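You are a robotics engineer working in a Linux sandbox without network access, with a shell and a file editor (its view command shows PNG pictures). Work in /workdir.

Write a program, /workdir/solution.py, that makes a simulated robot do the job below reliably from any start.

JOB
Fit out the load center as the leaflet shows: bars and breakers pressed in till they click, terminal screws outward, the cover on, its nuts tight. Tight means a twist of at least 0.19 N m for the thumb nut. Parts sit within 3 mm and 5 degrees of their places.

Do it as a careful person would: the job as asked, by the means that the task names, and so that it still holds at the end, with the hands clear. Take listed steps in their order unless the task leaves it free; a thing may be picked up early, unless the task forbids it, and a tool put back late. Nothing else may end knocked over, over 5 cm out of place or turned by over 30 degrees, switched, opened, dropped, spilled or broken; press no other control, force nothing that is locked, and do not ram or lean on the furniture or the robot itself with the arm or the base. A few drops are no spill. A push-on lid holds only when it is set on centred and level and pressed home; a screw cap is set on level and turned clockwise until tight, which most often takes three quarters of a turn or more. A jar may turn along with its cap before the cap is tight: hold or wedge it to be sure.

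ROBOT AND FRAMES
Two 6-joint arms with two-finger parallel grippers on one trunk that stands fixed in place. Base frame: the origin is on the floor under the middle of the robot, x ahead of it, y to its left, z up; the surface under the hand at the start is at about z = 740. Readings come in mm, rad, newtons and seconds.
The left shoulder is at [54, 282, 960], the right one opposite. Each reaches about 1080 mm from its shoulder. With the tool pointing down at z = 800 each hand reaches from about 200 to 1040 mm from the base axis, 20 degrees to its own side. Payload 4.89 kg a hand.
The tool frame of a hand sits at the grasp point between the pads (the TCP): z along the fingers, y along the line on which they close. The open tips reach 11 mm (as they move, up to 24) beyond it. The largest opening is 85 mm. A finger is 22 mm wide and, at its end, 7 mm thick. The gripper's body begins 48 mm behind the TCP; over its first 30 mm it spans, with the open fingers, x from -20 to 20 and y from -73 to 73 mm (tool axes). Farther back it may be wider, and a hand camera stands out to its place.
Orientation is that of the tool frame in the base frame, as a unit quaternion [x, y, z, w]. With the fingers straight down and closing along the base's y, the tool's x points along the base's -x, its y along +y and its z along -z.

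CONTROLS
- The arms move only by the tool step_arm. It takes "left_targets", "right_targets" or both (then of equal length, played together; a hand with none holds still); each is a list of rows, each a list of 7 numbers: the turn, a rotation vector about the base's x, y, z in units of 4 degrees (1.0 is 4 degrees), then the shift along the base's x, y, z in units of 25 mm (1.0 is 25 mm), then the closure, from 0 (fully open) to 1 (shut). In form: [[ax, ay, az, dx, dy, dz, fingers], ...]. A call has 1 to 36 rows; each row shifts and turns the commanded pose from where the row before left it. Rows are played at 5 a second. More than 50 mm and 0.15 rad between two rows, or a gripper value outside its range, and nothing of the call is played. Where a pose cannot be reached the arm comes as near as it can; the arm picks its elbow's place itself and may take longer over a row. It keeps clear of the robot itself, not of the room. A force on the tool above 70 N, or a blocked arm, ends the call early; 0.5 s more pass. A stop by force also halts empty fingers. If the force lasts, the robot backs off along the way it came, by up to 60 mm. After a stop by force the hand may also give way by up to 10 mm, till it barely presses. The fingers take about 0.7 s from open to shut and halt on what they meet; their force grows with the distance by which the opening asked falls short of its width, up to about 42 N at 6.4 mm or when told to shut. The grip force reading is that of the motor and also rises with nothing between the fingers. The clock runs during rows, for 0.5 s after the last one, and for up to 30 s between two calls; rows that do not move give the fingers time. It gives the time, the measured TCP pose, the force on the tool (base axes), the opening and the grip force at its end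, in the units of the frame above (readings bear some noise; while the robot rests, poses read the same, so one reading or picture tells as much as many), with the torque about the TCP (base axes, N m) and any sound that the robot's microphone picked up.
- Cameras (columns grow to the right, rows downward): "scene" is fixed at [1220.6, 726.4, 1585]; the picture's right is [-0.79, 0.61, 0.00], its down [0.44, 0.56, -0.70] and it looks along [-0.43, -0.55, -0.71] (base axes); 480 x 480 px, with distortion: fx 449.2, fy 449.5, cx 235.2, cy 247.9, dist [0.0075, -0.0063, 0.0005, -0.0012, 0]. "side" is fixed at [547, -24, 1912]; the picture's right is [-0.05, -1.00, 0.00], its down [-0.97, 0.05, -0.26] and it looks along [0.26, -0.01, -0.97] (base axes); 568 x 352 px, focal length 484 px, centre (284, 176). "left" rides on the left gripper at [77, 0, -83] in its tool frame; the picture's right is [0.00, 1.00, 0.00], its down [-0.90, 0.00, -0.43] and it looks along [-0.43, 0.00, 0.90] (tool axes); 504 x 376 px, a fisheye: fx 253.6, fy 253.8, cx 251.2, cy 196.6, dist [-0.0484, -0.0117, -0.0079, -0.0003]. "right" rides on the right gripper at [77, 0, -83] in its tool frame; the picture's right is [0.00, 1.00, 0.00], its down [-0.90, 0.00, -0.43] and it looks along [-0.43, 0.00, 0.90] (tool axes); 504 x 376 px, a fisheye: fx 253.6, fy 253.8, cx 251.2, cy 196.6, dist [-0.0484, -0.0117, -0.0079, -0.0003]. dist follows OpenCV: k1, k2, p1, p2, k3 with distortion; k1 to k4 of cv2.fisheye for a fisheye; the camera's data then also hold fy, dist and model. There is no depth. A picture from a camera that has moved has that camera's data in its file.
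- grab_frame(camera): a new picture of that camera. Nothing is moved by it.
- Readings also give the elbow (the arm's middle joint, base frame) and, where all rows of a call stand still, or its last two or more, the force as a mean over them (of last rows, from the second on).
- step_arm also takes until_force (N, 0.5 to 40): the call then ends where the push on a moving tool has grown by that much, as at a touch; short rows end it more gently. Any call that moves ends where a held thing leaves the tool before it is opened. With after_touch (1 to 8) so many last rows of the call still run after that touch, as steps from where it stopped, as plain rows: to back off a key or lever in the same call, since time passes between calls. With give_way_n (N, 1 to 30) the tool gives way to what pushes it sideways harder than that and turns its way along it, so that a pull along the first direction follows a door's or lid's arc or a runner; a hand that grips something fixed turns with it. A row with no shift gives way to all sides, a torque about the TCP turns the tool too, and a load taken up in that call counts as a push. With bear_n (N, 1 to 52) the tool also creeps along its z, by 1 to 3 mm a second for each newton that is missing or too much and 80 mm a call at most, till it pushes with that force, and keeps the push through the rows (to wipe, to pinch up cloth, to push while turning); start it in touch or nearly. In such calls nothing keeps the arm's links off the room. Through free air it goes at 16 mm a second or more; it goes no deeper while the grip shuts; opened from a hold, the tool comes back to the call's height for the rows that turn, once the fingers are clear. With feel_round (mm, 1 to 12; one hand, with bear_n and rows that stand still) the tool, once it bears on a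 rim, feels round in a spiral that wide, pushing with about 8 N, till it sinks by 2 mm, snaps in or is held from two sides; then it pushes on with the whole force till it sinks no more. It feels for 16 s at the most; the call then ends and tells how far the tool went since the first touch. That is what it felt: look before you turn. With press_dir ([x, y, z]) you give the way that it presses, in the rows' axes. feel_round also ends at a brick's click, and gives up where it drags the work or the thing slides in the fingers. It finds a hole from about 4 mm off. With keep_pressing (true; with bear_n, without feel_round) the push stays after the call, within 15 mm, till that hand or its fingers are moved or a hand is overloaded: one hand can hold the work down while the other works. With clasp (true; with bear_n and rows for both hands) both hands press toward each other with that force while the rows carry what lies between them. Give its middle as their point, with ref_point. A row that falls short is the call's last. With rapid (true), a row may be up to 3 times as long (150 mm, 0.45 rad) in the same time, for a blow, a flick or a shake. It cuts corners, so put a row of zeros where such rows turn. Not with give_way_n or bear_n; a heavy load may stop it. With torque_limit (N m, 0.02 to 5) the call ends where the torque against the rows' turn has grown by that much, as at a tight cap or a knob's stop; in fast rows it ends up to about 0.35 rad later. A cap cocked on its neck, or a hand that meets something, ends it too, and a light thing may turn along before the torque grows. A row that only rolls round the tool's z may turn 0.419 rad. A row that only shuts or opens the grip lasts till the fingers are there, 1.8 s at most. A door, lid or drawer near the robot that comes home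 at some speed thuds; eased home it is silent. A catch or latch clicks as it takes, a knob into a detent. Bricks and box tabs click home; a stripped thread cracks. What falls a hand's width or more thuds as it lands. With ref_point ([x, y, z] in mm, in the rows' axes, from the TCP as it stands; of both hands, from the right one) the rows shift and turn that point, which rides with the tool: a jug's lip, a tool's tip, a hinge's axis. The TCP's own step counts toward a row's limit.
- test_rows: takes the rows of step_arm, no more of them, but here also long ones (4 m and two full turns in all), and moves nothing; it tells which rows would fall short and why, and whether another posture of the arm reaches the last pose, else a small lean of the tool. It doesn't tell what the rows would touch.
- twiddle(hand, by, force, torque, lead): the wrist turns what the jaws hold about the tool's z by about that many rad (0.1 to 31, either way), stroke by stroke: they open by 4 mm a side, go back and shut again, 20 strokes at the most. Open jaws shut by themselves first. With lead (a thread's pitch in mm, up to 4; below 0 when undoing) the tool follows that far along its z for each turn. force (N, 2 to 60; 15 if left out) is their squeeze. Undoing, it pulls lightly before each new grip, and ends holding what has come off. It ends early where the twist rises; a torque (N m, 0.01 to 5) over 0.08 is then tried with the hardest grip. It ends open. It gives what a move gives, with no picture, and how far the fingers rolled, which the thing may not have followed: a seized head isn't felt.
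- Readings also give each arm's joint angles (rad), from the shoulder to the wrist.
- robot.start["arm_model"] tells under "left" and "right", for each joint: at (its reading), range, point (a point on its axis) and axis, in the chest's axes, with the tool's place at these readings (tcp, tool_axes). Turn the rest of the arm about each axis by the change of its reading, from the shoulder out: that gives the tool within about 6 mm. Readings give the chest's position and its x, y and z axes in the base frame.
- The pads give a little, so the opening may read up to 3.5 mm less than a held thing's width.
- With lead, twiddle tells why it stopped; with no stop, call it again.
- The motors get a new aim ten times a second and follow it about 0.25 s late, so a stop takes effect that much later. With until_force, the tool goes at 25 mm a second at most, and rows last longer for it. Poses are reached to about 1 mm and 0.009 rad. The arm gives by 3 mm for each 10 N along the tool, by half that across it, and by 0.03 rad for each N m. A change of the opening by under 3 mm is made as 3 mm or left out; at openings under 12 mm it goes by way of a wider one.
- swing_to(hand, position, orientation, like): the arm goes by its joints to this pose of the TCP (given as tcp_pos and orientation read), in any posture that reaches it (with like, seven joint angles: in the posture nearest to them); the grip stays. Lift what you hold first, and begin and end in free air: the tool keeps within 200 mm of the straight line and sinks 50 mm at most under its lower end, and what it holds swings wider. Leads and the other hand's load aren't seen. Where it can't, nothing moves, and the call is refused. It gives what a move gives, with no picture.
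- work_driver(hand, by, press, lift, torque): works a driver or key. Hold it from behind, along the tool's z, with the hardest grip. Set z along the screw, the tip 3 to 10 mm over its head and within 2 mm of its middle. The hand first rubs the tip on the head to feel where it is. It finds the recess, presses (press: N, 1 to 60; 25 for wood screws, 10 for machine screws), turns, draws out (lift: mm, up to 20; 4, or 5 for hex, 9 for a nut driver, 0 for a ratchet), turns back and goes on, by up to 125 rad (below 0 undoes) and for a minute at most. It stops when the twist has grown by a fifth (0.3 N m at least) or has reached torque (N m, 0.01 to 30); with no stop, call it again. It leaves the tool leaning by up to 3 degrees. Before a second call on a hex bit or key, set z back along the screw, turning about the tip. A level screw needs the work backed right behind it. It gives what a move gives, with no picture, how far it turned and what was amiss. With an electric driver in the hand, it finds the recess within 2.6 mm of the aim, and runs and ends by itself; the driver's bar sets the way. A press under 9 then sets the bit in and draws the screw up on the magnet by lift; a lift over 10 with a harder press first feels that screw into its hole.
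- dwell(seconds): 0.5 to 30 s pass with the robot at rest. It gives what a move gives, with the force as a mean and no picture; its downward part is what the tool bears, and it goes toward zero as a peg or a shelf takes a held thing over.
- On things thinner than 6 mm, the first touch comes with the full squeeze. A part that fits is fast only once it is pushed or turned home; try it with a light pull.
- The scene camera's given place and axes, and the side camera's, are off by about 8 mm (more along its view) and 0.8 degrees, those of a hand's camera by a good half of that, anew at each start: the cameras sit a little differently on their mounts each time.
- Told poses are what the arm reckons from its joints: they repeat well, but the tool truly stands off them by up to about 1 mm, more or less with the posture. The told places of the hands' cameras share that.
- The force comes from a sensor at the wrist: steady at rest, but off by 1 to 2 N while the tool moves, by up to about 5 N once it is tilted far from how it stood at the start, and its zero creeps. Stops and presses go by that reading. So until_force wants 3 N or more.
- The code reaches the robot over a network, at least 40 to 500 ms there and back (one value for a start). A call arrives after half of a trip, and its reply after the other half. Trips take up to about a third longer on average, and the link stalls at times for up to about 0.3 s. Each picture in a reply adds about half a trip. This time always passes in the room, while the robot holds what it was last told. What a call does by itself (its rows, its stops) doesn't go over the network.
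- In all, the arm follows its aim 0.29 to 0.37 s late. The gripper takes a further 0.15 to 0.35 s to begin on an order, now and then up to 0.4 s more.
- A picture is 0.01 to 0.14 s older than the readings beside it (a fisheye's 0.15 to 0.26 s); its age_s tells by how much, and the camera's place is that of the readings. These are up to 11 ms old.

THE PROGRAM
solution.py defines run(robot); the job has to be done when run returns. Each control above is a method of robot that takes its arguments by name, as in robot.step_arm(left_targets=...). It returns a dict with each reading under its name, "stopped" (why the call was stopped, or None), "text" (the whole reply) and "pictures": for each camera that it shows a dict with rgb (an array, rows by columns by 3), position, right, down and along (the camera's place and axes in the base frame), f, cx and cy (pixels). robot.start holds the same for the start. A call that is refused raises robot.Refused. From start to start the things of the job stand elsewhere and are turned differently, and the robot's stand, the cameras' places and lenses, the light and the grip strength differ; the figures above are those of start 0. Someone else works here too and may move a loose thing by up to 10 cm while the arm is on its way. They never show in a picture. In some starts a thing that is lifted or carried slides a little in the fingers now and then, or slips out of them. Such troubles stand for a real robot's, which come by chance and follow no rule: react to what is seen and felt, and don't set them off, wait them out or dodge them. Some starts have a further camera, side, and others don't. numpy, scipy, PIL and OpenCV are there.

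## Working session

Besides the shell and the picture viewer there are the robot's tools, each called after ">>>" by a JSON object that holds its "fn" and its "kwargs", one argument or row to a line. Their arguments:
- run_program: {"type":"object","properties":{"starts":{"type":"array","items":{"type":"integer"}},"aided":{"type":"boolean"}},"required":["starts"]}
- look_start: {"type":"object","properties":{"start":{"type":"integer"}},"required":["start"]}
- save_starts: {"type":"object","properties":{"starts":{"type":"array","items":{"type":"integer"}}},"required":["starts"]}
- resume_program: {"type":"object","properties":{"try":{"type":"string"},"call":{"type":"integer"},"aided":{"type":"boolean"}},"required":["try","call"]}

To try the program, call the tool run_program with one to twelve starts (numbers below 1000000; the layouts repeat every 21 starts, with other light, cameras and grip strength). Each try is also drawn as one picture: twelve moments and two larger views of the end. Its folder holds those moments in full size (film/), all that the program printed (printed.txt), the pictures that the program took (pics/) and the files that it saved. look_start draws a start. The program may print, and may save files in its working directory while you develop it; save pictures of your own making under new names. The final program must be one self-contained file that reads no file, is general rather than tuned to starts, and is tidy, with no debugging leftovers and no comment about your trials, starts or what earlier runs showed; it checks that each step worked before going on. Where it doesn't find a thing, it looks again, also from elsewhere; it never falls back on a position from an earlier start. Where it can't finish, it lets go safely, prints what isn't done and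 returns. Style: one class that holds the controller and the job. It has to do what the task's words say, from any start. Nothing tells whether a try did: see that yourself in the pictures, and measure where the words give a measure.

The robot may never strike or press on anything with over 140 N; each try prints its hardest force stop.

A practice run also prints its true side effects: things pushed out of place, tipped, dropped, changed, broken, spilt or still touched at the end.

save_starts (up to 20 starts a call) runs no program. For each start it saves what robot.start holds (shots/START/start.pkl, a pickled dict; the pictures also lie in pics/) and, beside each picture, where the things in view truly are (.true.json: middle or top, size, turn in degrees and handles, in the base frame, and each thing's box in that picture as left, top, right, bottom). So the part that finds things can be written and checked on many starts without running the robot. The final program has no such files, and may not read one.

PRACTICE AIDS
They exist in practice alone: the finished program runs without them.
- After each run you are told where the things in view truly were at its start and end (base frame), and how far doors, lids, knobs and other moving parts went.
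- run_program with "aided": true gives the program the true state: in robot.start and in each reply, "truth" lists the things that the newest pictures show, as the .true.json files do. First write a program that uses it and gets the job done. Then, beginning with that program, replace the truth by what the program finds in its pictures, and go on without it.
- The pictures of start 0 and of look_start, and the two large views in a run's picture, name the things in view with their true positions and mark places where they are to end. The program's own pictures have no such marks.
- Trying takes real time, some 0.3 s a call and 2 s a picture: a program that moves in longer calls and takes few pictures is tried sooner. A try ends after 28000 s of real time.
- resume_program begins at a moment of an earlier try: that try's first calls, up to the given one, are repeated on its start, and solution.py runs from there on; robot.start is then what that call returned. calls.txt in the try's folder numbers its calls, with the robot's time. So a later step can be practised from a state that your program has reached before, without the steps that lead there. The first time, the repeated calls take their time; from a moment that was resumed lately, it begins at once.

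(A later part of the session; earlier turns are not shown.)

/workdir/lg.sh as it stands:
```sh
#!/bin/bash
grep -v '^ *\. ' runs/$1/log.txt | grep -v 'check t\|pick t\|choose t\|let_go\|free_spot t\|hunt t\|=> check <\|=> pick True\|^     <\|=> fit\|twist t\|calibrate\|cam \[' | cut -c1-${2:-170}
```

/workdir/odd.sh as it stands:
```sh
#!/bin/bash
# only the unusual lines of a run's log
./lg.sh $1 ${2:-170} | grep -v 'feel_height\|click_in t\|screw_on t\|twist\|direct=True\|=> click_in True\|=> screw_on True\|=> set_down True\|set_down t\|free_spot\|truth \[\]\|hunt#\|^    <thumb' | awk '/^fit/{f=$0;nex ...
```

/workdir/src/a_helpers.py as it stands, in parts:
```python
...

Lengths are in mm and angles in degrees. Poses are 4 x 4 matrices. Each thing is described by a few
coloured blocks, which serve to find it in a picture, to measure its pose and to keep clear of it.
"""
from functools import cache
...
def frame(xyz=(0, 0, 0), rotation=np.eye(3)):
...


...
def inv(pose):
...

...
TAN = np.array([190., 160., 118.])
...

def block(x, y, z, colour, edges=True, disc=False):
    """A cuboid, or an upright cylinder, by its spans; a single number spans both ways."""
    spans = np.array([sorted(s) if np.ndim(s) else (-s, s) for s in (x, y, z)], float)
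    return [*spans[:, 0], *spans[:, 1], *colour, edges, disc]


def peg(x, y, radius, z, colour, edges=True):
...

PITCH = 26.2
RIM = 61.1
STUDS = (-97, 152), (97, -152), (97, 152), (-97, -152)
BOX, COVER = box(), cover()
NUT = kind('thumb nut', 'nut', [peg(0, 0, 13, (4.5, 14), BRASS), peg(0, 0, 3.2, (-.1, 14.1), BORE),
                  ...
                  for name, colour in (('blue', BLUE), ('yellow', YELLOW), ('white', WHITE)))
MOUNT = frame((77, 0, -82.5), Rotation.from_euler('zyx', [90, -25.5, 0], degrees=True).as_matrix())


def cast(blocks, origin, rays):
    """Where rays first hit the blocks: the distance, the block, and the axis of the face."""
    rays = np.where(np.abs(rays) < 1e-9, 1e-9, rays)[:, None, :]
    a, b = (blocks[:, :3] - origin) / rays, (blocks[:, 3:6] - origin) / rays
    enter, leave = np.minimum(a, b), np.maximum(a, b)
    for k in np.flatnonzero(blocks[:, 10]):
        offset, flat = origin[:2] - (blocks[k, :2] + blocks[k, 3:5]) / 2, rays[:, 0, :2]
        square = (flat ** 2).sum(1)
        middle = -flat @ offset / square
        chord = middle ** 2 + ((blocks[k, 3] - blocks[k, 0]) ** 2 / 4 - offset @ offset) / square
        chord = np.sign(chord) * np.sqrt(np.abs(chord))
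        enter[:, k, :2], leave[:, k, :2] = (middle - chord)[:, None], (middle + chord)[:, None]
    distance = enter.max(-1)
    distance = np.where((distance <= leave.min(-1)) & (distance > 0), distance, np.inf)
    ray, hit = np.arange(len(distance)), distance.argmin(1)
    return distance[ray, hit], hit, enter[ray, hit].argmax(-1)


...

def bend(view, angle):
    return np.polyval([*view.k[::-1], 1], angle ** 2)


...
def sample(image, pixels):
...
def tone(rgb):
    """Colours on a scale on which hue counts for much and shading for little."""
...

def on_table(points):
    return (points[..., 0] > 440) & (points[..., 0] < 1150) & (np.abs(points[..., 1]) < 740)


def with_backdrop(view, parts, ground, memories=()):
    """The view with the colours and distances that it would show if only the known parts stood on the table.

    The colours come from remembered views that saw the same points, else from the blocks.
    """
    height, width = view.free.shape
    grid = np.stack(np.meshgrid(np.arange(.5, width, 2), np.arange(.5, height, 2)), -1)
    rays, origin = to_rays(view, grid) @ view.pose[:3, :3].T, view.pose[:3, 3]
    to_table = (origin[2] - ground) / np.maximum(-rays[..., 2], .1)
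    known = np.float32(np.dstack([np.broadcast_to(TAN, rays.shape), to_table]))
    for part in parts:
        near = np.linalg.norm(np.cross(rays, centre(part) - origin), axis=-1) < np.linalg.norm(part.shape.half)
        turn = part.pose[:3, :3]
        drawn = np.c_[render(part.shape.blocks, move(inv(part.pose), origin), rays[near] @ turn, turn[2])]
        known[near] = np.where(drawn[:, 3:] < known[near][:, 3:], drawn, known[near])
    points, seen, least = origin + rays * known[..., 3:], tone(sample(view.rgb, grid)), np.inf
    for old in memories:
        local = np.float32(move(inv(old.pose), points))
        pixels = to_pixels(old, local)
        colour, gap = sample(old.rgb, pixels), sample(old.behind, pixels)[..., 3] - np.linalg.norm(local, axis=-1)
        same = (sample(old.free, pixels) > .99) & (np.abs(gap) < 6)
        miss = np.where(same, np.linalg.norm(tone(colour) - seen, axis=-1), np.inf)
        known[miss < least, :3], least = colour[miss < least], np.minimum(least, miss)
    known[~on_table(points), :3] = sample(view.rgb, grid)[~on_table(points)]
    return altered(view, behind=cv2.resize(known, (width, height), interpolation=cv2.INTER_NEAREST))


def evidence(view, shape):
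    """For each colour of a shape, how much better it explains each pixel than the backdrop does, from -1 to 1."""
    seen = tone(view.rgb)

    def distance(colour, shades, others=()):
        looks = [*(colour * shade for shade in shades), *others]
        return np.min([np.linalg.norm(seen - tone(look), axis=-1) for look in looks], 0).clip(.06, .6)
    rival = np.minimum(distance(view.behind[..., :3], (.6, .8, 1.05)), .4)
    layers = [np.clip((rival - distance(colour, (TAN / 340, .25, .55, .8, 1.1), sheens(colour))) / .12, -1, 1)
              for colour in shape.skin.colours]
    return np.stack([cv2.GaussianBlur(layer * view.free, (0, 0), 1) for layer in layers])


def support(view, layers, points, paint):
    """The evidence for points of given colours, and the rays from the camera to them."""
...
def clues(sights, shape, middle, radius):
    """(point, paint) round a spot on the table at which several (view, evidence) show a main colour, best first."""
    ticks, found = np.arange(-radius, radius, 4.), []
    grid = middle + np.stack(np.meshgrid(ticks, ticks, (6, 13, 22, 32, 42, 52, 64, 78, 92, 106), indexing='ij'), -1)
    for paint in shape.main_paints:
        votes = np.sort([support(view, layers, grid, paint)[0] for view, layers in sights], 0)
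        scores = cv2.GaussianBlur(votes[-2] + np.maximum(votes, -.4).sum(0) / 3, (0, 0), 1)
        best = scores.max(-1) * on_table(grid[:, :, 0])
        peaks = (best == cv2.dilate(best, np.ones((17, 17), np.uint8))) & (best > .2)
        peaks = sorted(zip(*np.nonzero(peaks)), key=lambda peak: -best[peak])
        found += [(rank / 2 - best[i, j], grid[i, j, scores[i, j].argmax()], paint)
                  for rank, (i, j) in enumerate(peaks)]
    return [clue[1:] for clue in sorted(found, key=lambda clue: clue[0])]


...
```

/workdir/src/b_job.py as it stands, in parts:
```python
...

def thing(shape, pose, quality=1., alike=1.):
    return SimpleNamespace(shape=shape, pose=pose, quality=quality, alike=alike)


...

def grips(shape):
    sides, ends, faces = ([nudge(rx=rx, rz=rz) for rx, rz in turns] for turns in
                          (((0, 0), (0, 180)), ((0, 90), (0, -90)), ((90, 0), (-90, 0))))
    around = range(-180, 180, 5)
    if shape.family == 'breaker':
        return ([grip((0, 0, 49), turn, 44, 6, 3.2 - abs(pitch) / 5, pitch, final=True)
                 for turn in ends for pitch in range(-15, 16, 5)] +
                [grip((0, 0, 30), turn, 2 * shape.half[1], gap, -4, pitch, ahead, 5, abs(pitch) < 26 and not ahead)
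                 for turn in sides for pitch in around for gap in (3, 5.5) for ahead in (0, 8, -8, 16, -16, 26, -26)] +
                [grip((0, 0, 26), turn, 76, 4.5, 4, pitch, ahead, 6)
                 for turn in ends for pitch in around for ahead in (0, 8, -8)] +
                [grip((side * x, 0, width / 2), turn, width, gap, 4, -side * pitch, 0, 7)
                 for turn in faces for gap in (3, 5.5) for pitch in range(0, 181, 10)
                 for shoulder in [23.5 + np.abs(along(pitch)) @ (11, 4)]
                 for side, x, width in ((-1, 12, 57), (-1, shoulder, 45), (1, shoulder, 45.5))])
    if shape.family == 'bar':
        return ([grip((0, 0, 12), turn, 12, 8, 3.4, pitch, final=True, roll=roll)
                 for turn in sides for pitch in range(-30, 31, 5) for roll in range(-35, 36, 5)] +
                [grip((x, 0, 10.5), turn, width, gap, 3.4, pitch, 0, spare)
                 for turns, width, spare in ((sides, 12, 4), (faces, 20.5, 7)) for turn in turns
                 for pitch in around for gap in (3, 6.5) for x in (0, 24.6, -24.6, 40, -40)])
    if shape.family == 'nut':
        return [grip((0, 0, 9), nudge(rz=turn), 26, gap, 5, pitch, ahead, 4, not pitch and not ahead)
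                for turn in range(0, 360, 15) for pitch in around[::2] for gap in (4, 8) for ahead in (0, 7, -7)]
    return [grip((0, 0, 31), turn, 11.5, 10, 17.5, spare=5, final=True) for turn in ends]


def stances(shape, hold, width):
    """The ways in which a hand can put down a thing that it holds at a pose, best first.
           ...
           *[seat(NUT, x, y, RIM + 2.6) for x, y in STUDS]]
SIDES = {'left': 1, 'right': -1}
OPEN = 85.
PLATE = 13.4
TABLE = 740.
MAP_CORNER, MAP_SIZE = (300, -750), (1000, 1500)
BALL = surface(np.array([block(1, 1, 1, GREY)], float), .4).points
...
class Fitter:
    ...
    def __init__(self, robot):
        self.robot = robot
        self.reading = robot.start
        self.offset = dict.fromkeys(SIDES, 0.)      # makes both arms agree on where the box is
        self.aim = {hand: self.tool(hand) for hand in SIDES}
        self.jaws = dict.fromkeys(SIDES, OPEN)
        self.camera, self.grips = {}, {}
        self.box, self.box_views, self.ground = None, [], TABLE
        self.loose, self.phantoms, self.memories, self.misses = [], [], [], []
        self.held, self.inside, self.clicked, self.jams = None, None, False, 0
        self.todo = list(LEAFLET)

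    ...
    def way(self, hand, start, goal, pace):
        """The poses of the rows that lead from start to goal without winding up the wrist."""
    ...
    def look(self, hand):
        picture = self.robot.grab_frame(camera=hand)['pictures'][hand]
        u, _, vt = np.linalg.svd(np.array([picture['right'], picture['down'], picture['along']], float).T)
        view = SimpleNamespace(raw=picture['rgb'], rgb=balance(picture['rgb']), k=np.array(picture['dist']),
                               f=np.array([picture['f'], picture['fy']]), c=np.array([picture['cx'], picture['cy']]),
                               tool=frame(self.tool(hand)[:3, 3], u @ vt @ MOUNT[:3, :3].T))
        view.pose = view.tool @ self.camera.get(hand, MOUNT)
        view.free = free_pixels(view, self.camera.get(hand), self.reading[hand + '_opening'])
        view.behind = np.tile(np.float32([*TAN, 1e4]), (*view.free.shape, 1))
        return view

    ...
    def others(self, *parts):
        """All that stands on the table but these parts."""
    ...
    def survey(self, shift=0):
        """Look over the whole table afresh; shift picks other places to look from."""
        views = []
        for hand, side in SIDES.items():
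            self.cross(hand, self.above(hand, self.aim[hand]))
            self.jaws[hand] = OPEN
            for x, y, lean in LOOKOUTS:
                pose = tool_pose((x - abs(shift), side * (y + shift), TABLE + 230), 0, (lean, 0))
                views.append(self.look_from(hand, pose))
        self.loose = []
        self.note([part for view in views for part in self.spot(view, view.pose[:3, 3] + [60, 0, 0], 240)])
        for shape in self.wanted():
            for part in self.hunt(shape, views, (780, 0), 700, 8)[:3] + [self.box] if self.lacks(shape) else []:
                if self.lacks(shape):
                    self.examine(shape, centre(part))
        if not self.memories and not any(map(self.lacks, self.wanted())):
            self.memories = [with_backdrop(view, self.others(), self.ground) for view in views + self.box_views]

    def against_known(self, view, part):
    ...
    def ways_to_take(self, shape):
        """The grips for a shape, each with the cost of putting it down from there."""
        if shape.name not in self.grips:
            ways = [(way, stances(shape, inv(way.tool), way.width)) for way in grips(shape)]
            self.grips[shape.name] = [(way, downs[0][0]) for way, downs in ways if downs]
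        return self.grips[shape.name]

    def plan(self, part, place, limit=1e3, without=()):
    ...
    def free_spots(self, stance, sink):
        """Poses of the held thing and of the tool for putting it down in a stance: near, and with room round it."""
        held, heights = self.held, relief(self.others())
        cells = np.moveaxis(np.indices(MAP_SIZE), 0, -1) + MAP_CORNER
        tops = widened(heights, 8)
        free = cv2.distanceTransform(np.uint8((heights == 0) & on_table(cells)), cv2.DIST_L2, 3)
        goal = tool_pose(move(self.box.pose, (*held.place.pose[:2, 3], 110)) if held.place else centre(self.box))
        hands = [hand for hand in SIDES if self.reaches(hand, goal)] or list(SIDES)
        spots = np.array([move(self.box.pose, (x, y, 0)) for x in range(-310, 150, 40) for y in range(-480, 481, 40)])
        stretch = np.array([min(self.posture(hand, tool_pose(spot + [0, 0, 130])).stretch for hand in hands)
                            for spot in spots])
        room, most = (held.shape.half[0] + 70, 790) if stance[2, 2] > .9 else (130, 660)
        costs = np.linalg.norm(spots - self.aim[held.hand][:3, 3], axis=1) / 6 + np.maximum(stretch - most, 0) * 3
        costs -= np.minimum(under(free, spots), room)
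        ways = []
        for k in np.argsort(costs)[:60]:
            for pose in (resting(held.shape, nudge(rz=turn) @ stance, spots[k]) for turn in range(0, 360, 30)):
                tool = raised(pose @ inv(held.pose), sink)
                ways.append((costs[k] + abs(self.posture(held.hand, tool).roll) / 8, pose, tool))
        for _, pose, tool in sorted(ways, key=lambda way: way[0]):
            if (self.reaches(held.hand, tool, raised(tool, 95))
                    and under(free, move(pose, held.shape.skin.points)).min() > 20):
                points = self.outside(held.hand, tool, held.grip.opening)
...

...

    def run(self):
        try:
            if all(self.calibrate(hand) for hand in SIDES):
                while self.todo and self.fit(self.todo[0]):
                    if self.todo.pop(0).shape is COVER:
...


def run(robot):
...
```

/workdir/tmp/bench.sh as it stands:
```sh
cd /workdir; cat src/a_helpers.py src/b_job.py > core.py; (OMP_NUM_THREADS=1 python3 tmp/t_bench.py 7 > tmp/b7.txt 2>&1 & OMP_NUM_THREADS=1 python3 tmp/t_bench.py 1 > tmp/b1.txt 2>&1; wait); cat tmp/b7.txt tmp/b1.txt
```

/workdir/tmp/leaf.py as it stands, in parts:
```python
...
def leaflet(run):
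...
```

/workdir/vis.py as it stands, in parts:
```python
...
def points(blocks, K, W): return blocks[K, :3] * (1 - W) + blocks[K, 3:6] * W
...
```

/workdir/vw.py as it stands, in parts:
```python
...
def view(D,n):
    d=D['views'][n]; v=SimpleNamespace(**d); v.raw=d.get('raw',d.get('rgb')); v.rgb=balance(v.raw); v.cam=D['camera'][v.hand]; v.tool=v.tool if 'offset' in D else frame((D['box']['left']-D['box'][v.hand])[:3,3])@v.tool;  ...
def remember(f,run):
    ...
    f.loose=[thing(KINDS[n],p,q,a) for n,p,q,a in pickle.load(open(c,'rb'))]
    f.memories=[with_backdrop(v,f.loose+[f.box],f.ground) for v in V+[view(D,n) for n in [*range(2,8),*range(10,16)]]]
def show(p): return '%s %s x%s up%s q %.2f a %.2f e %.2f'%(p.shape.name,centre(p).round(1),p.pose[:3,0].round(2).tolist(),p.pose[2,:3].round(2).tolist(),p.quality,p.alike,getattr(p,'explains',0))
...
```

```bash
cd /workdir && for s in 17 18 1008 1010 1013 1015 1018; do echo == $s $(grep -c 'left the tool' runs/024_start$s/log.txt); ./odd.sh 024_start$s | grep -v 'drag t1.. call 58\|survey t1.. call 58\|q=0.9.> direct=False cost=1[0-4]\|put_cover_on t\|put_cover_on True\|^survey' | awk '/^fit/{f=$0;next} {if(f)print f; f=""; print}'; done
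```

```text
== 17 8
fit t105 call 58 <neutral bar [   0.  -106.    41.6    0. ] q=0.00>
 => drag False
fit t237 call 123 <ground bar [   0.  -142.3   41.6    0. ] q=0.00>
 => click_in False
 recover t286 call 132
  examine t290 call 135 ground bar [957.3 440.3 850.1]
   => hunt [<ground bar [932.1 469.  745.5 -81.8] up[-0.0, 1.0, 0.0] q=0.89>a0.51 e0.91]
  => examine <ground bar [932.1 469.  745.5 -81.8] up[-0.0, 1.0, 0.0] q=0.89>a0.51 e0.91
 => choose <left <ground bar [932.1 469.  745.5 -81.8] up[-0.0, 1.0, 0.0] q=0.89>a0.51 e0.91 direct=False cost=268 w=20 roll=0 [924.6 522.  765.5  98.2   5.7 -39.6]>
 => set_down False
 recover t371 call 156
  examine t375 call 159 ground bar [756.9 277.4 854.5]
   => hunt [<ground bar [835.3 274.8 745.5  51.2] up[0.0, 1.0, -0.0] q=0.96>a0.59 e0.94]
   => hunt [<ground bar [835.2 275.  745.5  50.3] up[-0.0, 1.0, -0.0] q=0.95>a0.54 e0.90]
  => examine <ground bar [835.2 275.  745.5  50.3] up[-0.0, 1.0, -0.0] q=0.95>a0.54 e0.90
 => choose <left <ground bar [835.2 275.  745.5  50.3] up[-0.0, 1.0, -0.0] q=0.95>a0.54 e0.90 direct=False cost=266 w=20 roll=0 [858.5 303.2 766.   50.3 -22.4 -26.9]>
 => set_down False
 recover t504 call 191
  examine t508 call 194 ground bar [834.9 274.6 850.2]
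   => hunt [<ground bar [842.5 284.3 745.5  85.6] up[0.0, 1.0, 0.0] q=0.97>a0.52 e1.00]
  => examine <ground bar [842.5 284.3 745.5  85.6] up[0.0, 1.0, 0.0] q=0.97>a0.52 e1.00
 => choose <left <ground bar [842.5 284.3 745.5  85.6] up[0.0, 1.0, 0.0] q=0.97>a0.52 e1.00 direct=False cost=268 w=20 roll=0 [838.4 232.4 766.  -94.4   2.7  34.9]>
 => choose <left <ground bar [589.5  78.9 789.4 123.7] up[-1.0, 0.0, -0.0] q=1.00> direct=False cost=153 w=12 roll=0 [597.5  92.8 778.4  59.9 -25.1 -43.2]>
fit t1002 call 411 <blue breaker [-41.   39.3  46.8 180. ] q=0.00>
 => click_in False
 recover t1022 call 420
  examine t1026 call 423 blue breaker [ 734.8 -298.7  864.7]
   => hunt [<blue breaker [ 805.  -241.5  751.9  158.5] up[-0.0, -1.0, 0.0] q=0.94>a0.92 e0.93]
   => hunt [<blue breaker [ 805.1 -241.1  751.9  158.5] up[0.0, -1.0, 0.0] q=0.92>a0.88 e0.96]
  => examine <blue breaker [ 805.1 -241.1  751.9  158.5] up[0.0, -1.0, 0.0] q=0.92>a0.88 e0.96
fit t1232 call 509 <white breaker [-41.  -39.3  46.8 180. ] q=0.00>
 => click_in False
 recover t1255 call 518
  examine t1259 call 521 white breaker [ 903.3 -215.   864.9]
   => hunt [<white breaker [ 888.8 -213.   751.9  -36.3] up[0.0, -1.0, 0.0] q=0.84>a0.95 e0.89]
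  => examine <white breaker [ 888.8 -213.   751.9  -36.3] up[0.0, -1.0, 0.0] q=0.84>a0.95 e0.89
 => choose <right <white breaker [ 888.8 -213.   751.9  -36.3] up[0.0, -1.0, 0.0] q=0.84>a0.95 e0.89 direct=False cost=204 w=46 roll=0 [ 910.7 -241.5  769.9  -36.3   -0. 
 => choose <right <white breaker [ 750.2 -400.5  751.9    0.2] up[-0.0, -1.0, -0.0] q=1.00> direct=False cost=156 w=76 roll=0 [ 750.2 -399.8  759.4   90.2    0.2  -45. ]>
fit t1416 call 586 <blue breaker [-41.  -65.5  46.8 180. ] q=0.00>
 => choose <right <blue breaker [ 805.1 -241.1  751.9  158.5] up[0.0, -1.0, 0.0] q=0.92>a0.88 e0.96 direct=False cost=156 w=76 roll=0 [ 805.1 -241.1  760.    68.5   14.7 
fit t1896 call 738 <thumb nut [  97.  -152.    70.8    0. ] q=0.00>
 => set_down False
 recover t1916 call 747
  examine t1921 call 750 thumb nut [828.8 268.  783.7]
   => hunt [<thumb nut [895.9 275.8 746.6 122.5] q=0.95>a0.74 e0.98]
  => examine <thumb nut [895.9 275.8 746.6 122.5] q=0.95>a0.74 e0.98
 => choose <left <thumb nut [895.9 275.8 746.6 122.5] q=0.95>a0.74 e0.98 direct=False cost=100 w=26 roll=0 [895.9 275.8 767.6   2.5   0.   -0. ]>
 recover t2013 call 788
  examine t2017 call 791 thumb nut [629.8 239.9 770.8]
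   => hunt [<thumb nut [ 629.   239.5  746.6 -165. ] q=0.92>a0.54 e0.41]
  => examine <thumb nut [ 629.   239.5  746.6 -165. ] q=0.92>a0.54 e0.41
fit t2510 call 865 <thumb nut [ -97.  -152.    70.8    0. ] q=0.00>
 => choose <left <thumb nut [989.9 171.6 746.5   5.7] q=0.86> direct=False cost=118 w=26 roll=0 [ 983.8  169.3  766.4 -159.3   18.7    7.1]>
 => set_down False
 recover t2539 call 874
  examine t2544 call 877 thumb nut [922.9 263.  778.1]
   => hunt [<thumb nut [928.7 248.2 746.6 -58.4] q=0.94>a0.60 e0.87]
  => examine <thumb nut [928.7 248.2 746.6 -58.4] q=0.94>a0.60 e0.87
== 18 2
fit t104 call 58 <neutral bar [   0.  -106.    41.6    0. ] q=0.00>
 => drag False
fit t266 call 119 <ground bar [   0.  -142.3   41.6    0. ] q=0.00>
 recover t296 call 127
  examine t302 call 130 ground bar [960.7 271.4 776.8]
   => hunt [<ground bar [1001.6  278.1  746.6  111. ] up[-0.0, 1.0, 0.0] q=0.98>a0.58 e0.96]
  => examine <ground bar [1001.6  278.1  746.6  111. ] up[-0.0, 1.0, 0.0] q=0.98>a0.58 e0.96
 => choose <left <ground bar [1001.6  278.1  746.6  111. ] up[-0.0, 1.0, 0.0] q=0.98>a0.58 e0.96 direct=False cost=268 w=20 roll=0 [1005.5  267.6  766.5  -69.    14.3  -3
 => choose <left <ground bar [589.7  82.5 790.5  96.8] up[1.0, -0.0, 0.0] q=1.00> direct=False cost=153 w=12 roll=0 [603.6  90.5 804.   30.2 -43.2 -25.1]>
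 => set_down False
 recover t413 call 166
  examine t417 call 169 ground bar [589.1  81.2 818.5]
== 1008 2
fit t106 call 58 <neutral bar [   0.  -106.    41.6    0. ] q=0.00>
 => drag False
fit t698 call 311 <blue breaker [-41.   39.3  46.8 180. ] q=0.00>
 recover t720 call 319
  examine t725 call 322 blue breaker [ 629.8 -301.9  840.7]
   => hunt [<blue breaker [ 640.6 -302.8  773.2   -2.8] q=0.97>a0.89 e0.65]
  => examine <blue breaker [ 640.6 -302.8  773.2   -2.8] q=0.97>a0.89 e0.65
fit t1999 call 685 <thumb nut [ -97.  -152.    70.8    0. ] q=0.00>
 => set_down False
 recover t2019 call 694
  examine t2024 call 697 thumb nut [1012.1  248.   782.2]
   => hunt [<thumb nut [1080.2  231.   747.6 -169.8] q=0.96>a0.70 e0.85]
   => hunt [<thumb nut [1080.5  231.2  747.6  114.6] q=0.95>a0.70 e0.92]
  => examine <thumb nut [1080.5  231.2  747.6  114.6] q=0.95>a0.70 e0.92
 => choose <left <thumb nut [1080.5  231.2  747.6  114.6] q=0.95>a0.70 e0.92 direct=False cost=144 w=26 roll=0 [1073.6  231.8  768.6   -5.4   39.8   -3.8]>
== 1010 0
fit t108 call 58 <neutral bar [   0.  -106.    41.6    0. ] q=0.00>
 => drag False
fit t252 call 126 <ground bar [   0.  -142.3   41.6    0. ] q=0.00>
  examine t284 call 137 ground bar [962.  295.1 750.5]
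   => hunt [<ground bar [906.  306.2 750.5 -66.3] q=0.87>a0.76 e0.53 <ground bar [939.8  83.7 746.  -89.8] up[-0.0, -1.0, -0.0] q=0.21>a0.22 e0.12]
  => examine <ground bar [906.  306.2 750.5 -66.3] q=0.87>a0.76 e0.53
 => pick False
== 1013 2
fit t104 call 58 <neutral bar [   0.  -106.    41.6    0. ] q=0.00>
 => drag False
fit t543 call 215 <blue breaker [ 41.  -13.1  46.8   0. ] q=0.00>
 => click_in False
 recover t567 call 224
  examine t571 call 227 blue breaker [ 801.5 -119.8  865.8]
   => hunt [<blue breaker [ 681.1 -271.5  753.  -155.8] up[-0.0, 1.0, -0.0] q=0.92>a0.94 e0.28 <blue breaker [ 695.2 -254.2  775.2  -38.8] up[-0.96, -0.08, -0.28] q=0.38>
   => hunt [<blue breaker [ 681.3 -272.1  753.  -154.7] up[-0.0, 1.0, -0.0] q=0.94>a0.97 e0.62 <blue breaker [ 597.6 -252.2  773.2  -30. ] q=0.97>a0.92 e0.38]
  => examine <blue breaker [ 681.3 -272.1  753.  -154.7] up[-0.0, 1.0, -0.0] q=0.94>a0.97 e0.62
  examine t655 call 253 blue breaker [ 634.8 -240.5  773.2]
   => hunt []
   => hunt []
 => pick False
fit t1108 call 461 <blue breaker [-41.  -65.5  46.8 180. ] q=0.00>
 => choose <left <blue breaker [ 681.3 -272.1  753.  -154.7] up[-0.0, 1.0, -0.0] q=0.94>a0.97 e0.62 direct=False cost=155 w=76 roll=0 [ 681.3 -272.1  761.   -64.7   17.1 
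fit t1881 call 672 <thumb nut [ 97.  152.   70.8   0. ] q=0.00>
 => choose <left <thumb nut [1024.   183.7  747.5   -1.5] q=0.89> direct=False cost=111 w=26 roll=0 [1017.7  185.6  767.3  -16.5   19.2   -5.7]>
 recover t1936 call 696
  examine t1941 call 699 thumb nut [912.  280.7 771.9]
   => hunt [<thumb nut [912.1 280.7 747.6 -74.1] q=0.94>a0.64 e0.67]
  => examine <thumb nut [912.1 280.7 747.6 -74.1] q=0.94>a0.64 e0.67
fit t2179 call 735 <thumb nut [ -97.  -152.    70.8    0. ] q=0.00>
 => choose <left <thumb nut [1103.7  232.7  747.5   -0. ] q=0.89> direct=False cost=144 w=26 roll=0 [1097.1  234.5  768.5  -15.    38.6  -10.4]>
== 1015 0
fit t128 call 58 <neutral bar [   0.  -106.    41.6    0. ] q=0.00>
 => drag False
fit t2154 call 645 <thumb nut [ -97.  -152.    70.8    0. ] q=0.00>
 => choose <left <thumb nut [1084.9  248.7  747.8   -0.3] q=0.89> direct=False cost=144 w=26 roll=0 [1078.   248.7  768.8   -0.3   40.    -0.2]>
== 1018 0
fit t104 call 58 <neutral bar [   0.  -106.    41.6    0. ] q=0.00>
 => drag False
fit t766 call 350 <red breaker [-41.   -0.   46.8 180. ] q=0.00>
 => choose <right <red breaker [ 953.1 -200.5  773.4   12.5] q=0.85> direct=False cost=113 w=51 roll=0 [ 964.3 -198.1  798.    12.5    9.8    2.2]>
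fit t1632 call 605 <thumb nut [ 97.  152.   70.8   0. ] q=0.00>
  examine t1645 call 609 thumb nut [989.1 149.7 747.7]
   => hunt [<thumb nut [988.6 149.  747.8  65. ] q=0.96>a0.77 e0.91]
  => examine <thumb nut [988.6 149.  747.8  65. ] q=0.96>a0.77 e0.91
```

```bash
cd /workdir && cp -r src src_v6 && bash tmp/bench.sh > tmp/bench_before.txt 2>&1; python3 - <<'E'
def sub(p, pairs):
    s=open(p).read()
    for a,b in pairs:
        assert s.count(a)>=1,(a,s.count(a)); s=s.replace(a,b)
    open(p,'w').write(s)
sub('src/a_helpers.py',[
('''def with_backdrop(view, parts, ground, memories=()):
''','''@cache
def plain_backdrop(size):
    """Colours and distances for a view in which nothing is known to stand."""
    return np.tile(np.float32([*TAN, 1e4]), (*size, 1))


def with_backdrop(view, parts, ground, memories=()):
'''),
('''        colour, gap = sample(old.rgb, pixels), sample(old.behind, pixels)[..., 3] - np.linalg.norm(local, axis=-1)
        same = (sample(old.free, pixels) > .99) & (np.abs(gap) < 6)
        miss = np.where(same, np.linalg.norm(tone(colour) - seen, axis=-1), np.inf)
''','''        colour, gap = sample(old.rgb, pixels), sample(old.distance, pixels) - np.linalg.norm(local, axis=-1)
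        miss = np.where(np.abs(gap) < 6, np.linalg.norm(tone(colour) - seen, axis=-1), np.inf)
'''),
('''def evidence(view, shape):
''','''def remembered(view, parts, ground):
    """What is worth keeping of a view of known parts: its colours, and how far away each of them is."""
    return SimpleNamespace(pose=view.pose, f=view.f, c=view.c, k=view.k, rgb=np.uint16(view.rgb + .5),
                           distance=with_backdrop(view, parts, ground).behind[..., 3] * view.free)


def evidence(view, shape):
'''),
('''    grid = middle + np.stack(np.meshgrid(ticks, ticks, (6, 13, 22, 32, 42, 52, 64, 78, 92, 106), indexing='ij'), -1)
    for paint in shape.main_paints:
        votes = np.sort([support(view, layers, grid, paint)[0] for view, layers in sights], 0)
        scores = cv2.GaussianBlur(votes[-2] + np.maximum(votes, -.4).sum(0) / 3, (0, 0), 1)
        best = scores.max(-1) * on_table(grid[:, :, 0])
''','''    grid = middle + np.dstack(np.meshgrid(ticks, ticks, 0, indexing='ij'))
    levels = np.outer((6, 13, 22, 32, 42, 52, 64, 78, 92, 106), (0, 0, 1))
    for paint in shape.main_paints:
        votes = (np.sort([support(*sight, grid + level, paint)[0] for sight in sights], 0) for level in levels)
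        scores = cv2.GaussianBlur(np.dstack([vote[-2] + np.maximum(vote, -.4).sum(0) / 3 for vote in votes]), (0, 0), 1)
        best = scores.max(-1) * on_table(grid)
'''),
('''grid[i, j, scores[i, j].argmax()], paint)''','''grid[i, j] + levels[scores[i, j].argmax()], paint)'''),
('''def on_table(points):
    return (points[..., 0] > 440) & (points[..., 0] < 1150) & (np.abs(points[..., 1]) < 740)
''','''def on_table(points):
    return (points[..., 0] > 440) & (points[..., 0] < 1150) & (np.abs(points[..., 1]) < 740)
'''),
])
sub('src/b_job.py',[
('''        view.behind = np.tile(np.float32([*TAN, 1e4]), (*view.free.shape, 1))
''','''        view.behind = plain_backdrop(view.free.shape)
'''),
('''            self.memories = [with_backdrop(view, self.others(), self.ground) for view in views + self.box_views]
''','''            self.memories = [remembered(view, self.others(), self.ground) for view in views + self.box_views]
            self.box_views = []
'''),
('''        cells = np.moveaxis(np.indices(MAP_SIZE), 0, -1) + MAP_CORNER
''','''        cells = np.moveaxis(np.indices(MAP_SIZE, np.int16), 0, -1) + np.int16(MAP_CORNER)
'''),
('''        if shape.name not in self.grips:
            ways = [(way, stances(shape, inv(way.tool), way.width)) for way in grips(shape)]
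            self.grips[shape.name] = [(way, downs[0][0]) for way, downs in ways if downs]
        return self.grips[shape.name]
''','''        size = tuple(shape.half)
        if size not in self.grips:
            ways = ((way, stances(shape, inv(way.tool), way.width)) for way in grips(shape))
            self.grips[size] = [(way, downs[0][0]) for way, downs in ways if downs]
        return self.grips[size]
'''),
])
sub('vw.py',[('[with_backdrop(v,','[remembered(v,'),('np.tile(np.float32([*TAN,1e4]),(*v.free.shape,1))','plain_backdrop(v.free.shape)')])
sub('tmp/t_mem.py',[("f.memories=[with_backdrop(v,f.others(),f.ground) for v in V+B]","f.memories=[remembered(v,f.others(),f.ground) for v in V+B]; del B")])
E
bash tmp/bench.sh > tmp/bench_after.txt 2>&1; diff <(cut -c1-16,20- tmp/bench_before.txt) <(cut -c1-16,20- tmp/bench_after.txt); wc -l tmp/bench_after.txt; python3 tmp/t_mem.py
```

```text
1c1
<   0 ground  v3   err   8 tilt  90/ 90 q0.91 a0.60 e0.56
---
>   0 ground  v3   err   2 tilt  90/ 90 q0.99 a0.61 e0.54
3c3
<   5 ground  v4   err   1 tilt  90/ 90 q0.91 a0.58 e0.45
---
>   5 ground  v4   err   1 tilt  90/ 90 q0.91 a0.58 e0.56
11,13c11,13
<  13 thumb n v3   err 999 tilt   0/  - q0.96 a0.81 e1.00
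<  14 thumb n v3   err 999 tilt   4/  - q0.97 a0.82 e1.01
<  15 thumb n v3   err   1 tilt  52/ 50 q0.97 a0.71 e0.82
---
>  13 thumb n v3   err 999 tilt   1/  - q0.96 a0.82 e1.00
>  14 thumb n v3   err 999 tilt   3/  - q0.97 a0.83 e1.00
>  15 thumb n v3   err   1 tilt  51/ 50 q0.95 a0.72 e0.82
15,17c15,17
<  23 thumb n v3   err   0 tilt  90/ 90 q0.93 a0.83 e0.62
<  24 thumb n v4   err   0 tilt  90/ 90 q0.95 a0.83 e0.65
<  73 thumb n v3   err   1 tilt 180/180 q0.95 a0.70 e0.66
---
>  23 thumb n v3   err   0 tilt  90/ 90 q0.91 a0.83 e0.62
>  24 thumb n v4   err   0 tilt  90/ 90 q0.95 a0.83 e0.64
>  73 thumb n v3   err   1 tilt 180/180 q0.96 a0.70 e0.66
19c19
<   0 ground  v3   err   0 tilt  90/ 90 q0.97 a0.57 e0.90
---
>   0 ground  v3   err   1 tilt  90/ 90 q0.97 a0.57 e0.90
21c21
<   2 ground  v4   err  37 tilt  98/ 90 q0.36 a0.26 e0.13
---
>   2 ground  v4   err  12 tilt  93/ 90 q0.54 a0.31 e0.27
23,24c23,24
<   6 main br v3   err   1 tilt  91/ 90 q0.89 a0.77 e0.17
<   7 main br v4   err   2 tilt  91/ 90 q0.92 a0.78 e0.18
---
>   6 main br v3   err   1 tilt  91/ 90 q0.88 a0.77 e0.17
>   7 main br v4   err   1 tilt  91/ 90 q0.93 a0.78 e0.18
26,38c26,38
<  12 red bre v3   err   2 tilt 157/157 q0.87 a0.81 e0.21 | err 129 tilt 106/157 q0.16 a0.38 e0.09
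<  13 red bre v4   err   2 tilt 157/157 q0.89 a0.82 e0.23 | err 105 tilt 174/157 q0.24 a0.69 e0.04
<  14 red bre v12  err   1 tilt 156/157 q0.89 a0.91 e0.25 | err 126 tilt  71/157 q0.38 a0.47 e0.04
<  17 red bre v3   err   1 tilt  11/ 11 q0.98 a0.82 e0.62 | err   7 tilt 167/157 q0.50 a0.90 e0.16
<  18 red bre v4   err   1 tilt  11/ 11 q0.98 a0.82 e0.62 | err   6 tilt 159/157 q0.56 a0.72 e0.11
<  34 yellow  v3   err  77 tilt 161/ 81 q0.32 a0.72 e0.23 | err 181 tilt  65/ 81 q0.23 a0.62 e0.36
<  35 yellow  v4   err 168 tilt  91/ 81 q0.39 a0.66 e0.39 | err  49 tilt 103/ 81 q0.24 a0.47 e0.24
<  36 yellow  v12  err   2 tilt  81/ 81 q0.95 a0.82 e0.18 | err 184 tilt  62/ 81 q0.41 a0.50 e0.21
<  77 blue br v4   err   2 tilt  90/ 90 q0.98 a0.96 e1.00 | err 179 tilt  81/ 90 q0.34 a0.66 e0.25
<  84 blue br v3   err   1 tilt  90/ 90 q0.97 a0.94 e1.01 | err 171 tilt  39/ 90 q0.35 a0.51 e0.33
<  91 red bre v4   err   1 tilt  23/ 22 q0.83 a0.56 e0.48 | err  78 tilt 138/ 22 q0.28 a0.55 e0.24
<  98 blue br v4   err   2 tilt 100/ 98 q0.78 a0.85 e0.57 | err 151 tilt  89/ 98 q0.22 a0.45 e0.41
< 112 thumb n v3   err 108 tilt  38/ 90 q0.94 a0.69 e1.04 | err   1 tilt  90/ 90 q0.94 a0.70 e0.66
---
>  12 red bre v3   err   2 tilt 157/157 q0.86 a0.81 e0.21 | err 126 tilt 108/157 q0.23 a0.54 e0.07
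>  13 red bre v4   err   2 tilt 157/157 q0.89 a0.82 e0.22 | err 127 tilt 156/157 q0.48 a0.80 e0.04
>  14 red bre v12  err   1 tilt 156/157 q0.89 a0.91 e0.25 | err 118 tilt 147/157 q0.46 a0.66 e0.04
>  17 red bre v3   err   1 tilt  11/ 11 q0.98 a0.82 e0.62 | err   5 tilt 164/157 q0.51 a0.90 e0.18
>  18 red bre v4   err   1 tilt  11/ 11 q0.98 a0.82 e0.62 | err   5 tilt 159/157 q0.56 a0.72 e0.11
>  34 yellow  v3   err 181 tilt  65/ 81 q0.23 a0.61 e0.37 | err  77 tilt 154/ 81 q0.28 a0.71 e0.19
>  35 yellow  v4   err 169 tilt  97/ 81 q0.40 a0.66 e0.40 | err  85 tilt 138/ 81 q0.50 a0.71 e0.17
>  36 yellow  v12  err   2 tilt  81/ 81 q0.95 a0.82 e0.18 | err  78 tilt 153/ 81 q0.55 a0.88 e0.02
>  77 blue br v4   err   2 tilt  90/ 90 q0.98 a0.96 e1.00 | err 177 tilt  69/ 90 q0.31 a0.64 e0.26
>  84 blue br v3   err   1 tilt  90/ 90 q0.97 a0.94 e1.01 | err 174 tilt  40/ 90 q0.36 a0.51 e0.34
>  91 red bre v4   err   1 tilt  23/ 22 q0.83 a0.56 e0.48 | err  85 tilt 151/ 22 q0.23 a0.74 e0.26
>  98 blue br v4   err   2 tilt 101/ 98 q0.78 a0.85 e0.57
> 112 thumb n v3   err 108 tilt  39/ 90 q0.94 a0.69 e1.04 | err   1 tilt  90/ 90 q0.94 a0.70 e0.66
38 tmp/bench_after.txt
start          rss 12 peak 12 t0
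import         rss 88 peak 88 t1
pickle         rss 104 peak 143 t1
views          rss 187 peak 209 t1
spot           rss 191 peak 230 t60
memories       rss 247 peak 348 t63
choose 0       rss 249 peak 249 t64
choose 2       rss 251 peak 251 t65
choose 4       rss 253 peak 253 t66
choose 13      rss 253 peak 253 t66
choose 14      rss 256 peak 256 t68
all grips      rss 256 peak 256 t68
hunt3 ground bar rss 261 peak 261 t69
hunt3 yellow breaker rss 261 peak 261 t70
hunt3 thumb nut rss 261 peak 261 t71
hunt3 cover    rss 287 peak 287 t77
hunt12         rss 249 peak 339 t84
drag           rss 261 peak 261 t84
```

```bash
cd /workdir && python3 - <<'E'
def sub(p, pairs):
    s=open(p).read()
    for a,b in pairs:
        assert s.count(a)==1,(a,s.count(a)); s=s.replace(a,b)
    open(p,'w').write(s)
sub('src/a_helpers.py',[
('''    """Where rays first hit the blocks: the distance, the block, and the axis of the face."""
''','''    """Where rays first hit the blocks: the distance, the block, and the axis of the face."""
    if len(rays) > 6000:
        return tuple(map(np.concatenate, zip(*(cast(blocks, origin, some) for some in np.array_split(rays, 8)))))
'''),
('''Lengths are in mm and angles in degrees. Poses are 4 x 4 matrices. Each thing is described by a few
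coloured blocks, which serve to find it in a picture, to measure its pose and to keep clear of it.
''','''Each hand first finds the box and how its own camera sits. Then the table is surveyed, and the parts
are fitted one by one in the order of the leaflet. A part that can't be fitted from where it lies is
put down again, nearer or more upright; one that slips or has been moved is looked for afresh.

Lengths are in mm and angles in degrees. Poses are 4 x 4 matrices. Each thing is described by a few
coloured blocks, which serve to find it in a picture, to measure its pose and to keep clear of it.
'''),
('''def block(x, y, z, colour, edges=True, disc=False):
    """A cuboid, or an upright cylinder, by its spans; a single number spans both ways."""
''','''def block(x, y, z, colour, edges=True, disc=False):
    """A cuboid, or an upright cylinder, by its spans; a single number spans both ways.

    The row holds the low corner, the high corner, the colour, whether its edges are exact and whether it is round.
    """
'''),
('''PITCH = 26.2
RIM = 61.1
STUDS = (-97, 152), (97, -152), (97, 152), (-97, -152)
''','''PITCH = 26.2         # from one breaker's slot to the next
RIM = 61.1           # the height of the box's walls
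STUDS = (-97, 152), (97, -152), (97, 152), (-97, -152)
'''),
('''MOUNT = frame((77, 0, -82.5), Rotation.from_euler('zyx', [90, -25.5, 0], degrees=True).as_matrix())
''','''# Where a hand's camera is meant to sit, in the tool's frame.
MOUNT = frame((77, 0, -82.5), Rotation.from_euler('zyx', [90, -25.5, 0], degrees=True).as_matrix())
'''),
('''def bend(view, angle):
''','''def bend(view, angle):
    """The factor by which the fisheye lens stretches an angle off its axis."""
'''),
])
sub('src/b_job.py',[
('''def thing(shape, pose, quality=1., alike=1.):
''','''def thing(shape, pose, quality=1., alike=1.):
    """A shape at a pose, with how well its edges and its colours matched the pictures."""
'''),
('''def grips(shape):
''','''def grips(shape):
    """All the ways to take a thing of this shape, from whichever side is up."""
'''),
('''SIDES = {'left': 1, 'right': -1}
OPEN = 85.
PLATE = 13.4
TABLE = 740.
''','''SIDES = {'left': 1, 'right': -1}
OPEN = 85.
PLATE = 13.4         # the height of the plate in the box
TABLE = 740.         # about the height of the table; a touch tells it exactly
'''),
('''        self.loose, self.phantoms, self.memories, self.misses = [], [], [], []
        self.held, self.inside, self.clicked, self.jams = None, None, False, 0
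''','''        self.loose = []                             # the parts known to lie about
        self.phantoms = []                          # matches that a closer look or a grip has disproved
        self.memories = []                          # views of the table with everything on it known
        self.misses = []                            # poses at which a grip or a drag has been spent
        self.inside = None                          # how high the box and its contents reach
        self.held, self.clicked, self.jams = None, False, 0
'''),
('''    def run(self):
        try:
''','''    def run(self):
        """Do the job; in any case, end with empty hands out of the way and tell what is left to do."""
        try:
'''),
])
E
./mk.sh final; awk 'length>120' solution.py; python3 tmp/t_mem.py; sed -n '/^def seat(/,/^    def tool(/p' solution.py; tail -50 solution.py; grep -n -i 'start\b\|trial\|debug\|pickle\|open(' solution.py | cut -c1-140
```

```text
start          rss 12 peak 12 t0
import         rss 88 peak 88 t1
pickle         rss 104 peak 143 t1
views          rss 188 peak 188 t1
spot           rss 230 peak 230 t59
memories       rss 255 peak 255 t61
choose 0       rss 257 peak 257 t62
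choose 2       rss 259 peak 259 t63
choose 4       rss 260 peak 260 t64
choose 13      rss 260 peak 260 t64
choose 14      rss 263 peak 263 t66
all grips      rss 263 peak 263 t66
hunt3 ground bar rss 264 peak 264 t67
hunt3 yellow breaker rss 264 peak 264 t68
hunt3 thumb nut rss 264 peak 264 t69
hunt3 cover    rss 248 peak 291 t75
hunt12         rss 248 peak 340 t81
drag           rss 259 peak 259 t81
def seat(shape, x, y, z, yaw=0, bias=(0, 0)):
    """A place in the box; bias is the side on which there is more room for the thing going in."""
    return SimpleNamespace(shape=shape, pose=nudge(x, y, z, rz=yaw), bias=np.array(bias, float))


def breaker_row(side, shapes):
    seats, edge = [], 3 * PITCH
    for shape in shapes:
        width = 2 * shape.half[1] + 1.2
        seats.append(seat(shape, side * 41, edge - width / 2, 14, 90 - side * 90, (side * .6, -.3 if seats else 0)))
        edge -= width
    return seats


LEAFLET = [seat(NEUTRAL, 0, -106, 31), seat(GROUND, 0, -142.3, 31), seat(MAIN, 0, 122.1, 14),
           *breaker_row(1, [DOUBLE, B20, B15, GF20, B20]), *breaker_row(-1, [B20, B15, DOUBLE, GF20, B15]),
           seat(COVER, 0, 0, RIM),
           *[seat(NUT, x, y, RIM + 2.6) for x, y in STUDS]]
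SIDES = {'left': 1, 'right': -1}
OPEN = 85.
PLATE = 13.4         # the height of the plate in the box
TABLE = 740.         # about the height of the table; a touch tells it exactly
MAP_CORNER, MAP_SIZE = (300, -750), (1000, 1500)
BALL = surface(np.array([block(1, 1, 1, GREY)], float), .4).points
BALL = BALL / np.linalg.norm(BALL, axis=1, keepdims=True)
LOOKOUTS = (610, 110, 0), (650, 400, 0), (800, 270, 0), (840, 490, 0), (1010, 400, 20), (990, 170, 25)   # x, y, lean
MOST_LEAN = 62
GOOD = .72           # the quality from which a match in a picture is believed
CLICK_FORCE = 55
NUT_TORQUE = .28


class Fitter:
    """Moves the arms, keeps track of the loose parts, and fits them in the order of the leaflet."""

    def __init__(self, robot):
        self.robot = robot
        self.reading = robot.start
        self.offset = dict.fromkeys(SIDES, 0.)      # makes both arms agree on where the box is
        self.aim = {hand: self.tool(hand) for hand in SIDES}
        self.jaws = dict.fromkeys(SIDES, OPEN)
        self.camera, self.grips = {}, {}
        self.box, self.box_views, self.ground = None, [], TABLE
        self.loose = []                             # the parts known to lie about
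        self.phantoms = []                          # matches that a closer look or a grip has disproved
        self.memories = []                          # views of the table with everything on it known
        self.misses = []                            # poses at which a grip or a drag has been spent
        self.inside = None                          # how high the box and its contents reach
        self.held, self.clicked, self.jams = None, False, 0
        self.todo = list(LEAFLET)

    # ------------------------------------------------------------------------------------ arms

    def tool(self, hand):
            self.go(hand, raised(self.aim[hand], 30), pace=10)
            excess = self.feel_height(hand, top) - top[2]
            if tight and abs(excess) < 2.5:
                return True
            self.set_jaws(hand, 36.)
            self.go(hand, at_height(tool, self.aim[hand][2, 3]))
            if not (-2.5 < excess < 14 and self.go(hand, raised(tool, excess), pace=4, touch=6)):
                break
        self.examine(NUT, top)
        return False

    def fit(self, place):
        """Fetch a part for the place and fit it. True once it is fast."""
        method = {'cover': self.put_cover_on, 'nut': self.screw_on}.get(place.shape.family, self.click_in)
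        shifts, self.inside, self.misses, self.jams = [0, 50, -50], widened(relief(self.fitted()), 2), [], 0
        for _ in range(16):
            plan = self.choose(place)
            if plan is None:
                if self.drag(place):
                    continue
                if not shifts:
                    return False
                self.survey(shifts.pop(0))
            elif self.pick(plan):
                if self.holds_well() and self.held.direct and method(place):
                    return True
                if self.held and not (self.holds() and self.set_down()):
                    self.recover()
        return False

    def run(self):
        """Do the job; in any case, end with empty hands out of the way and tell what is left to do."""
        try:
            if all(self.calibrate(hand) for hand in SIDES):
                while self.todo and self.fit(self.todo[0]):
                    if self.todo.pop(0).shape is COVER:
                        self.memories, self.box_views = [], self.look_round(centre(self.box), (120, 60, 0, -60, -120))
                        self.survey()
        except self.robot.Refused as refusal:
            print('A call was refused:', refusal)
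        if self.held and not self.set_down():
            self.let_go()
        for hand in SIDES:
            self.cross(hand, self.rest(hand))
        if self.todo:
            print('Not fitted:', ', '.join(place.shape.name for place in self.todo))


def run(robot):
    Fitter(robot).run()
375:def fit_edges(sights, poses_of, start, spread, reaches, gap=3.):
380:    values, prior = np.array(start, float), np.diag(1 / np.array(spread, float) ** 2)
385:        def misses(trial):
387:                                   for (view, _), pose, e in zip(sights, poses_of(trial), found)])
638:    return max((assess([view], shape, guess @ start) for start in starts.get(shape.family, [nudge()])), key=merit)
660:    variants = [tipped.pose @ middle @ start @ inv(middle) for start in [nudge(), *starts.get(shape.family, [])]]
795:        self.reading = robot.start
828:        shoulder = np.add(self.robot.start['chest position'], [60, 420 * side, 0])
850:    def way(self, hand, start, goal, pace):
851:        """The poses of the rows that lead from start to goal without winding up the wrist."""
853:        for pose in (start, goal):
1306:        start = self.above(hand, plan.tool)
1307:        self.travel(hand, start)
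1308:        self.settle(hand, start)
1319:        self.go(hand, start, pace=15)
```

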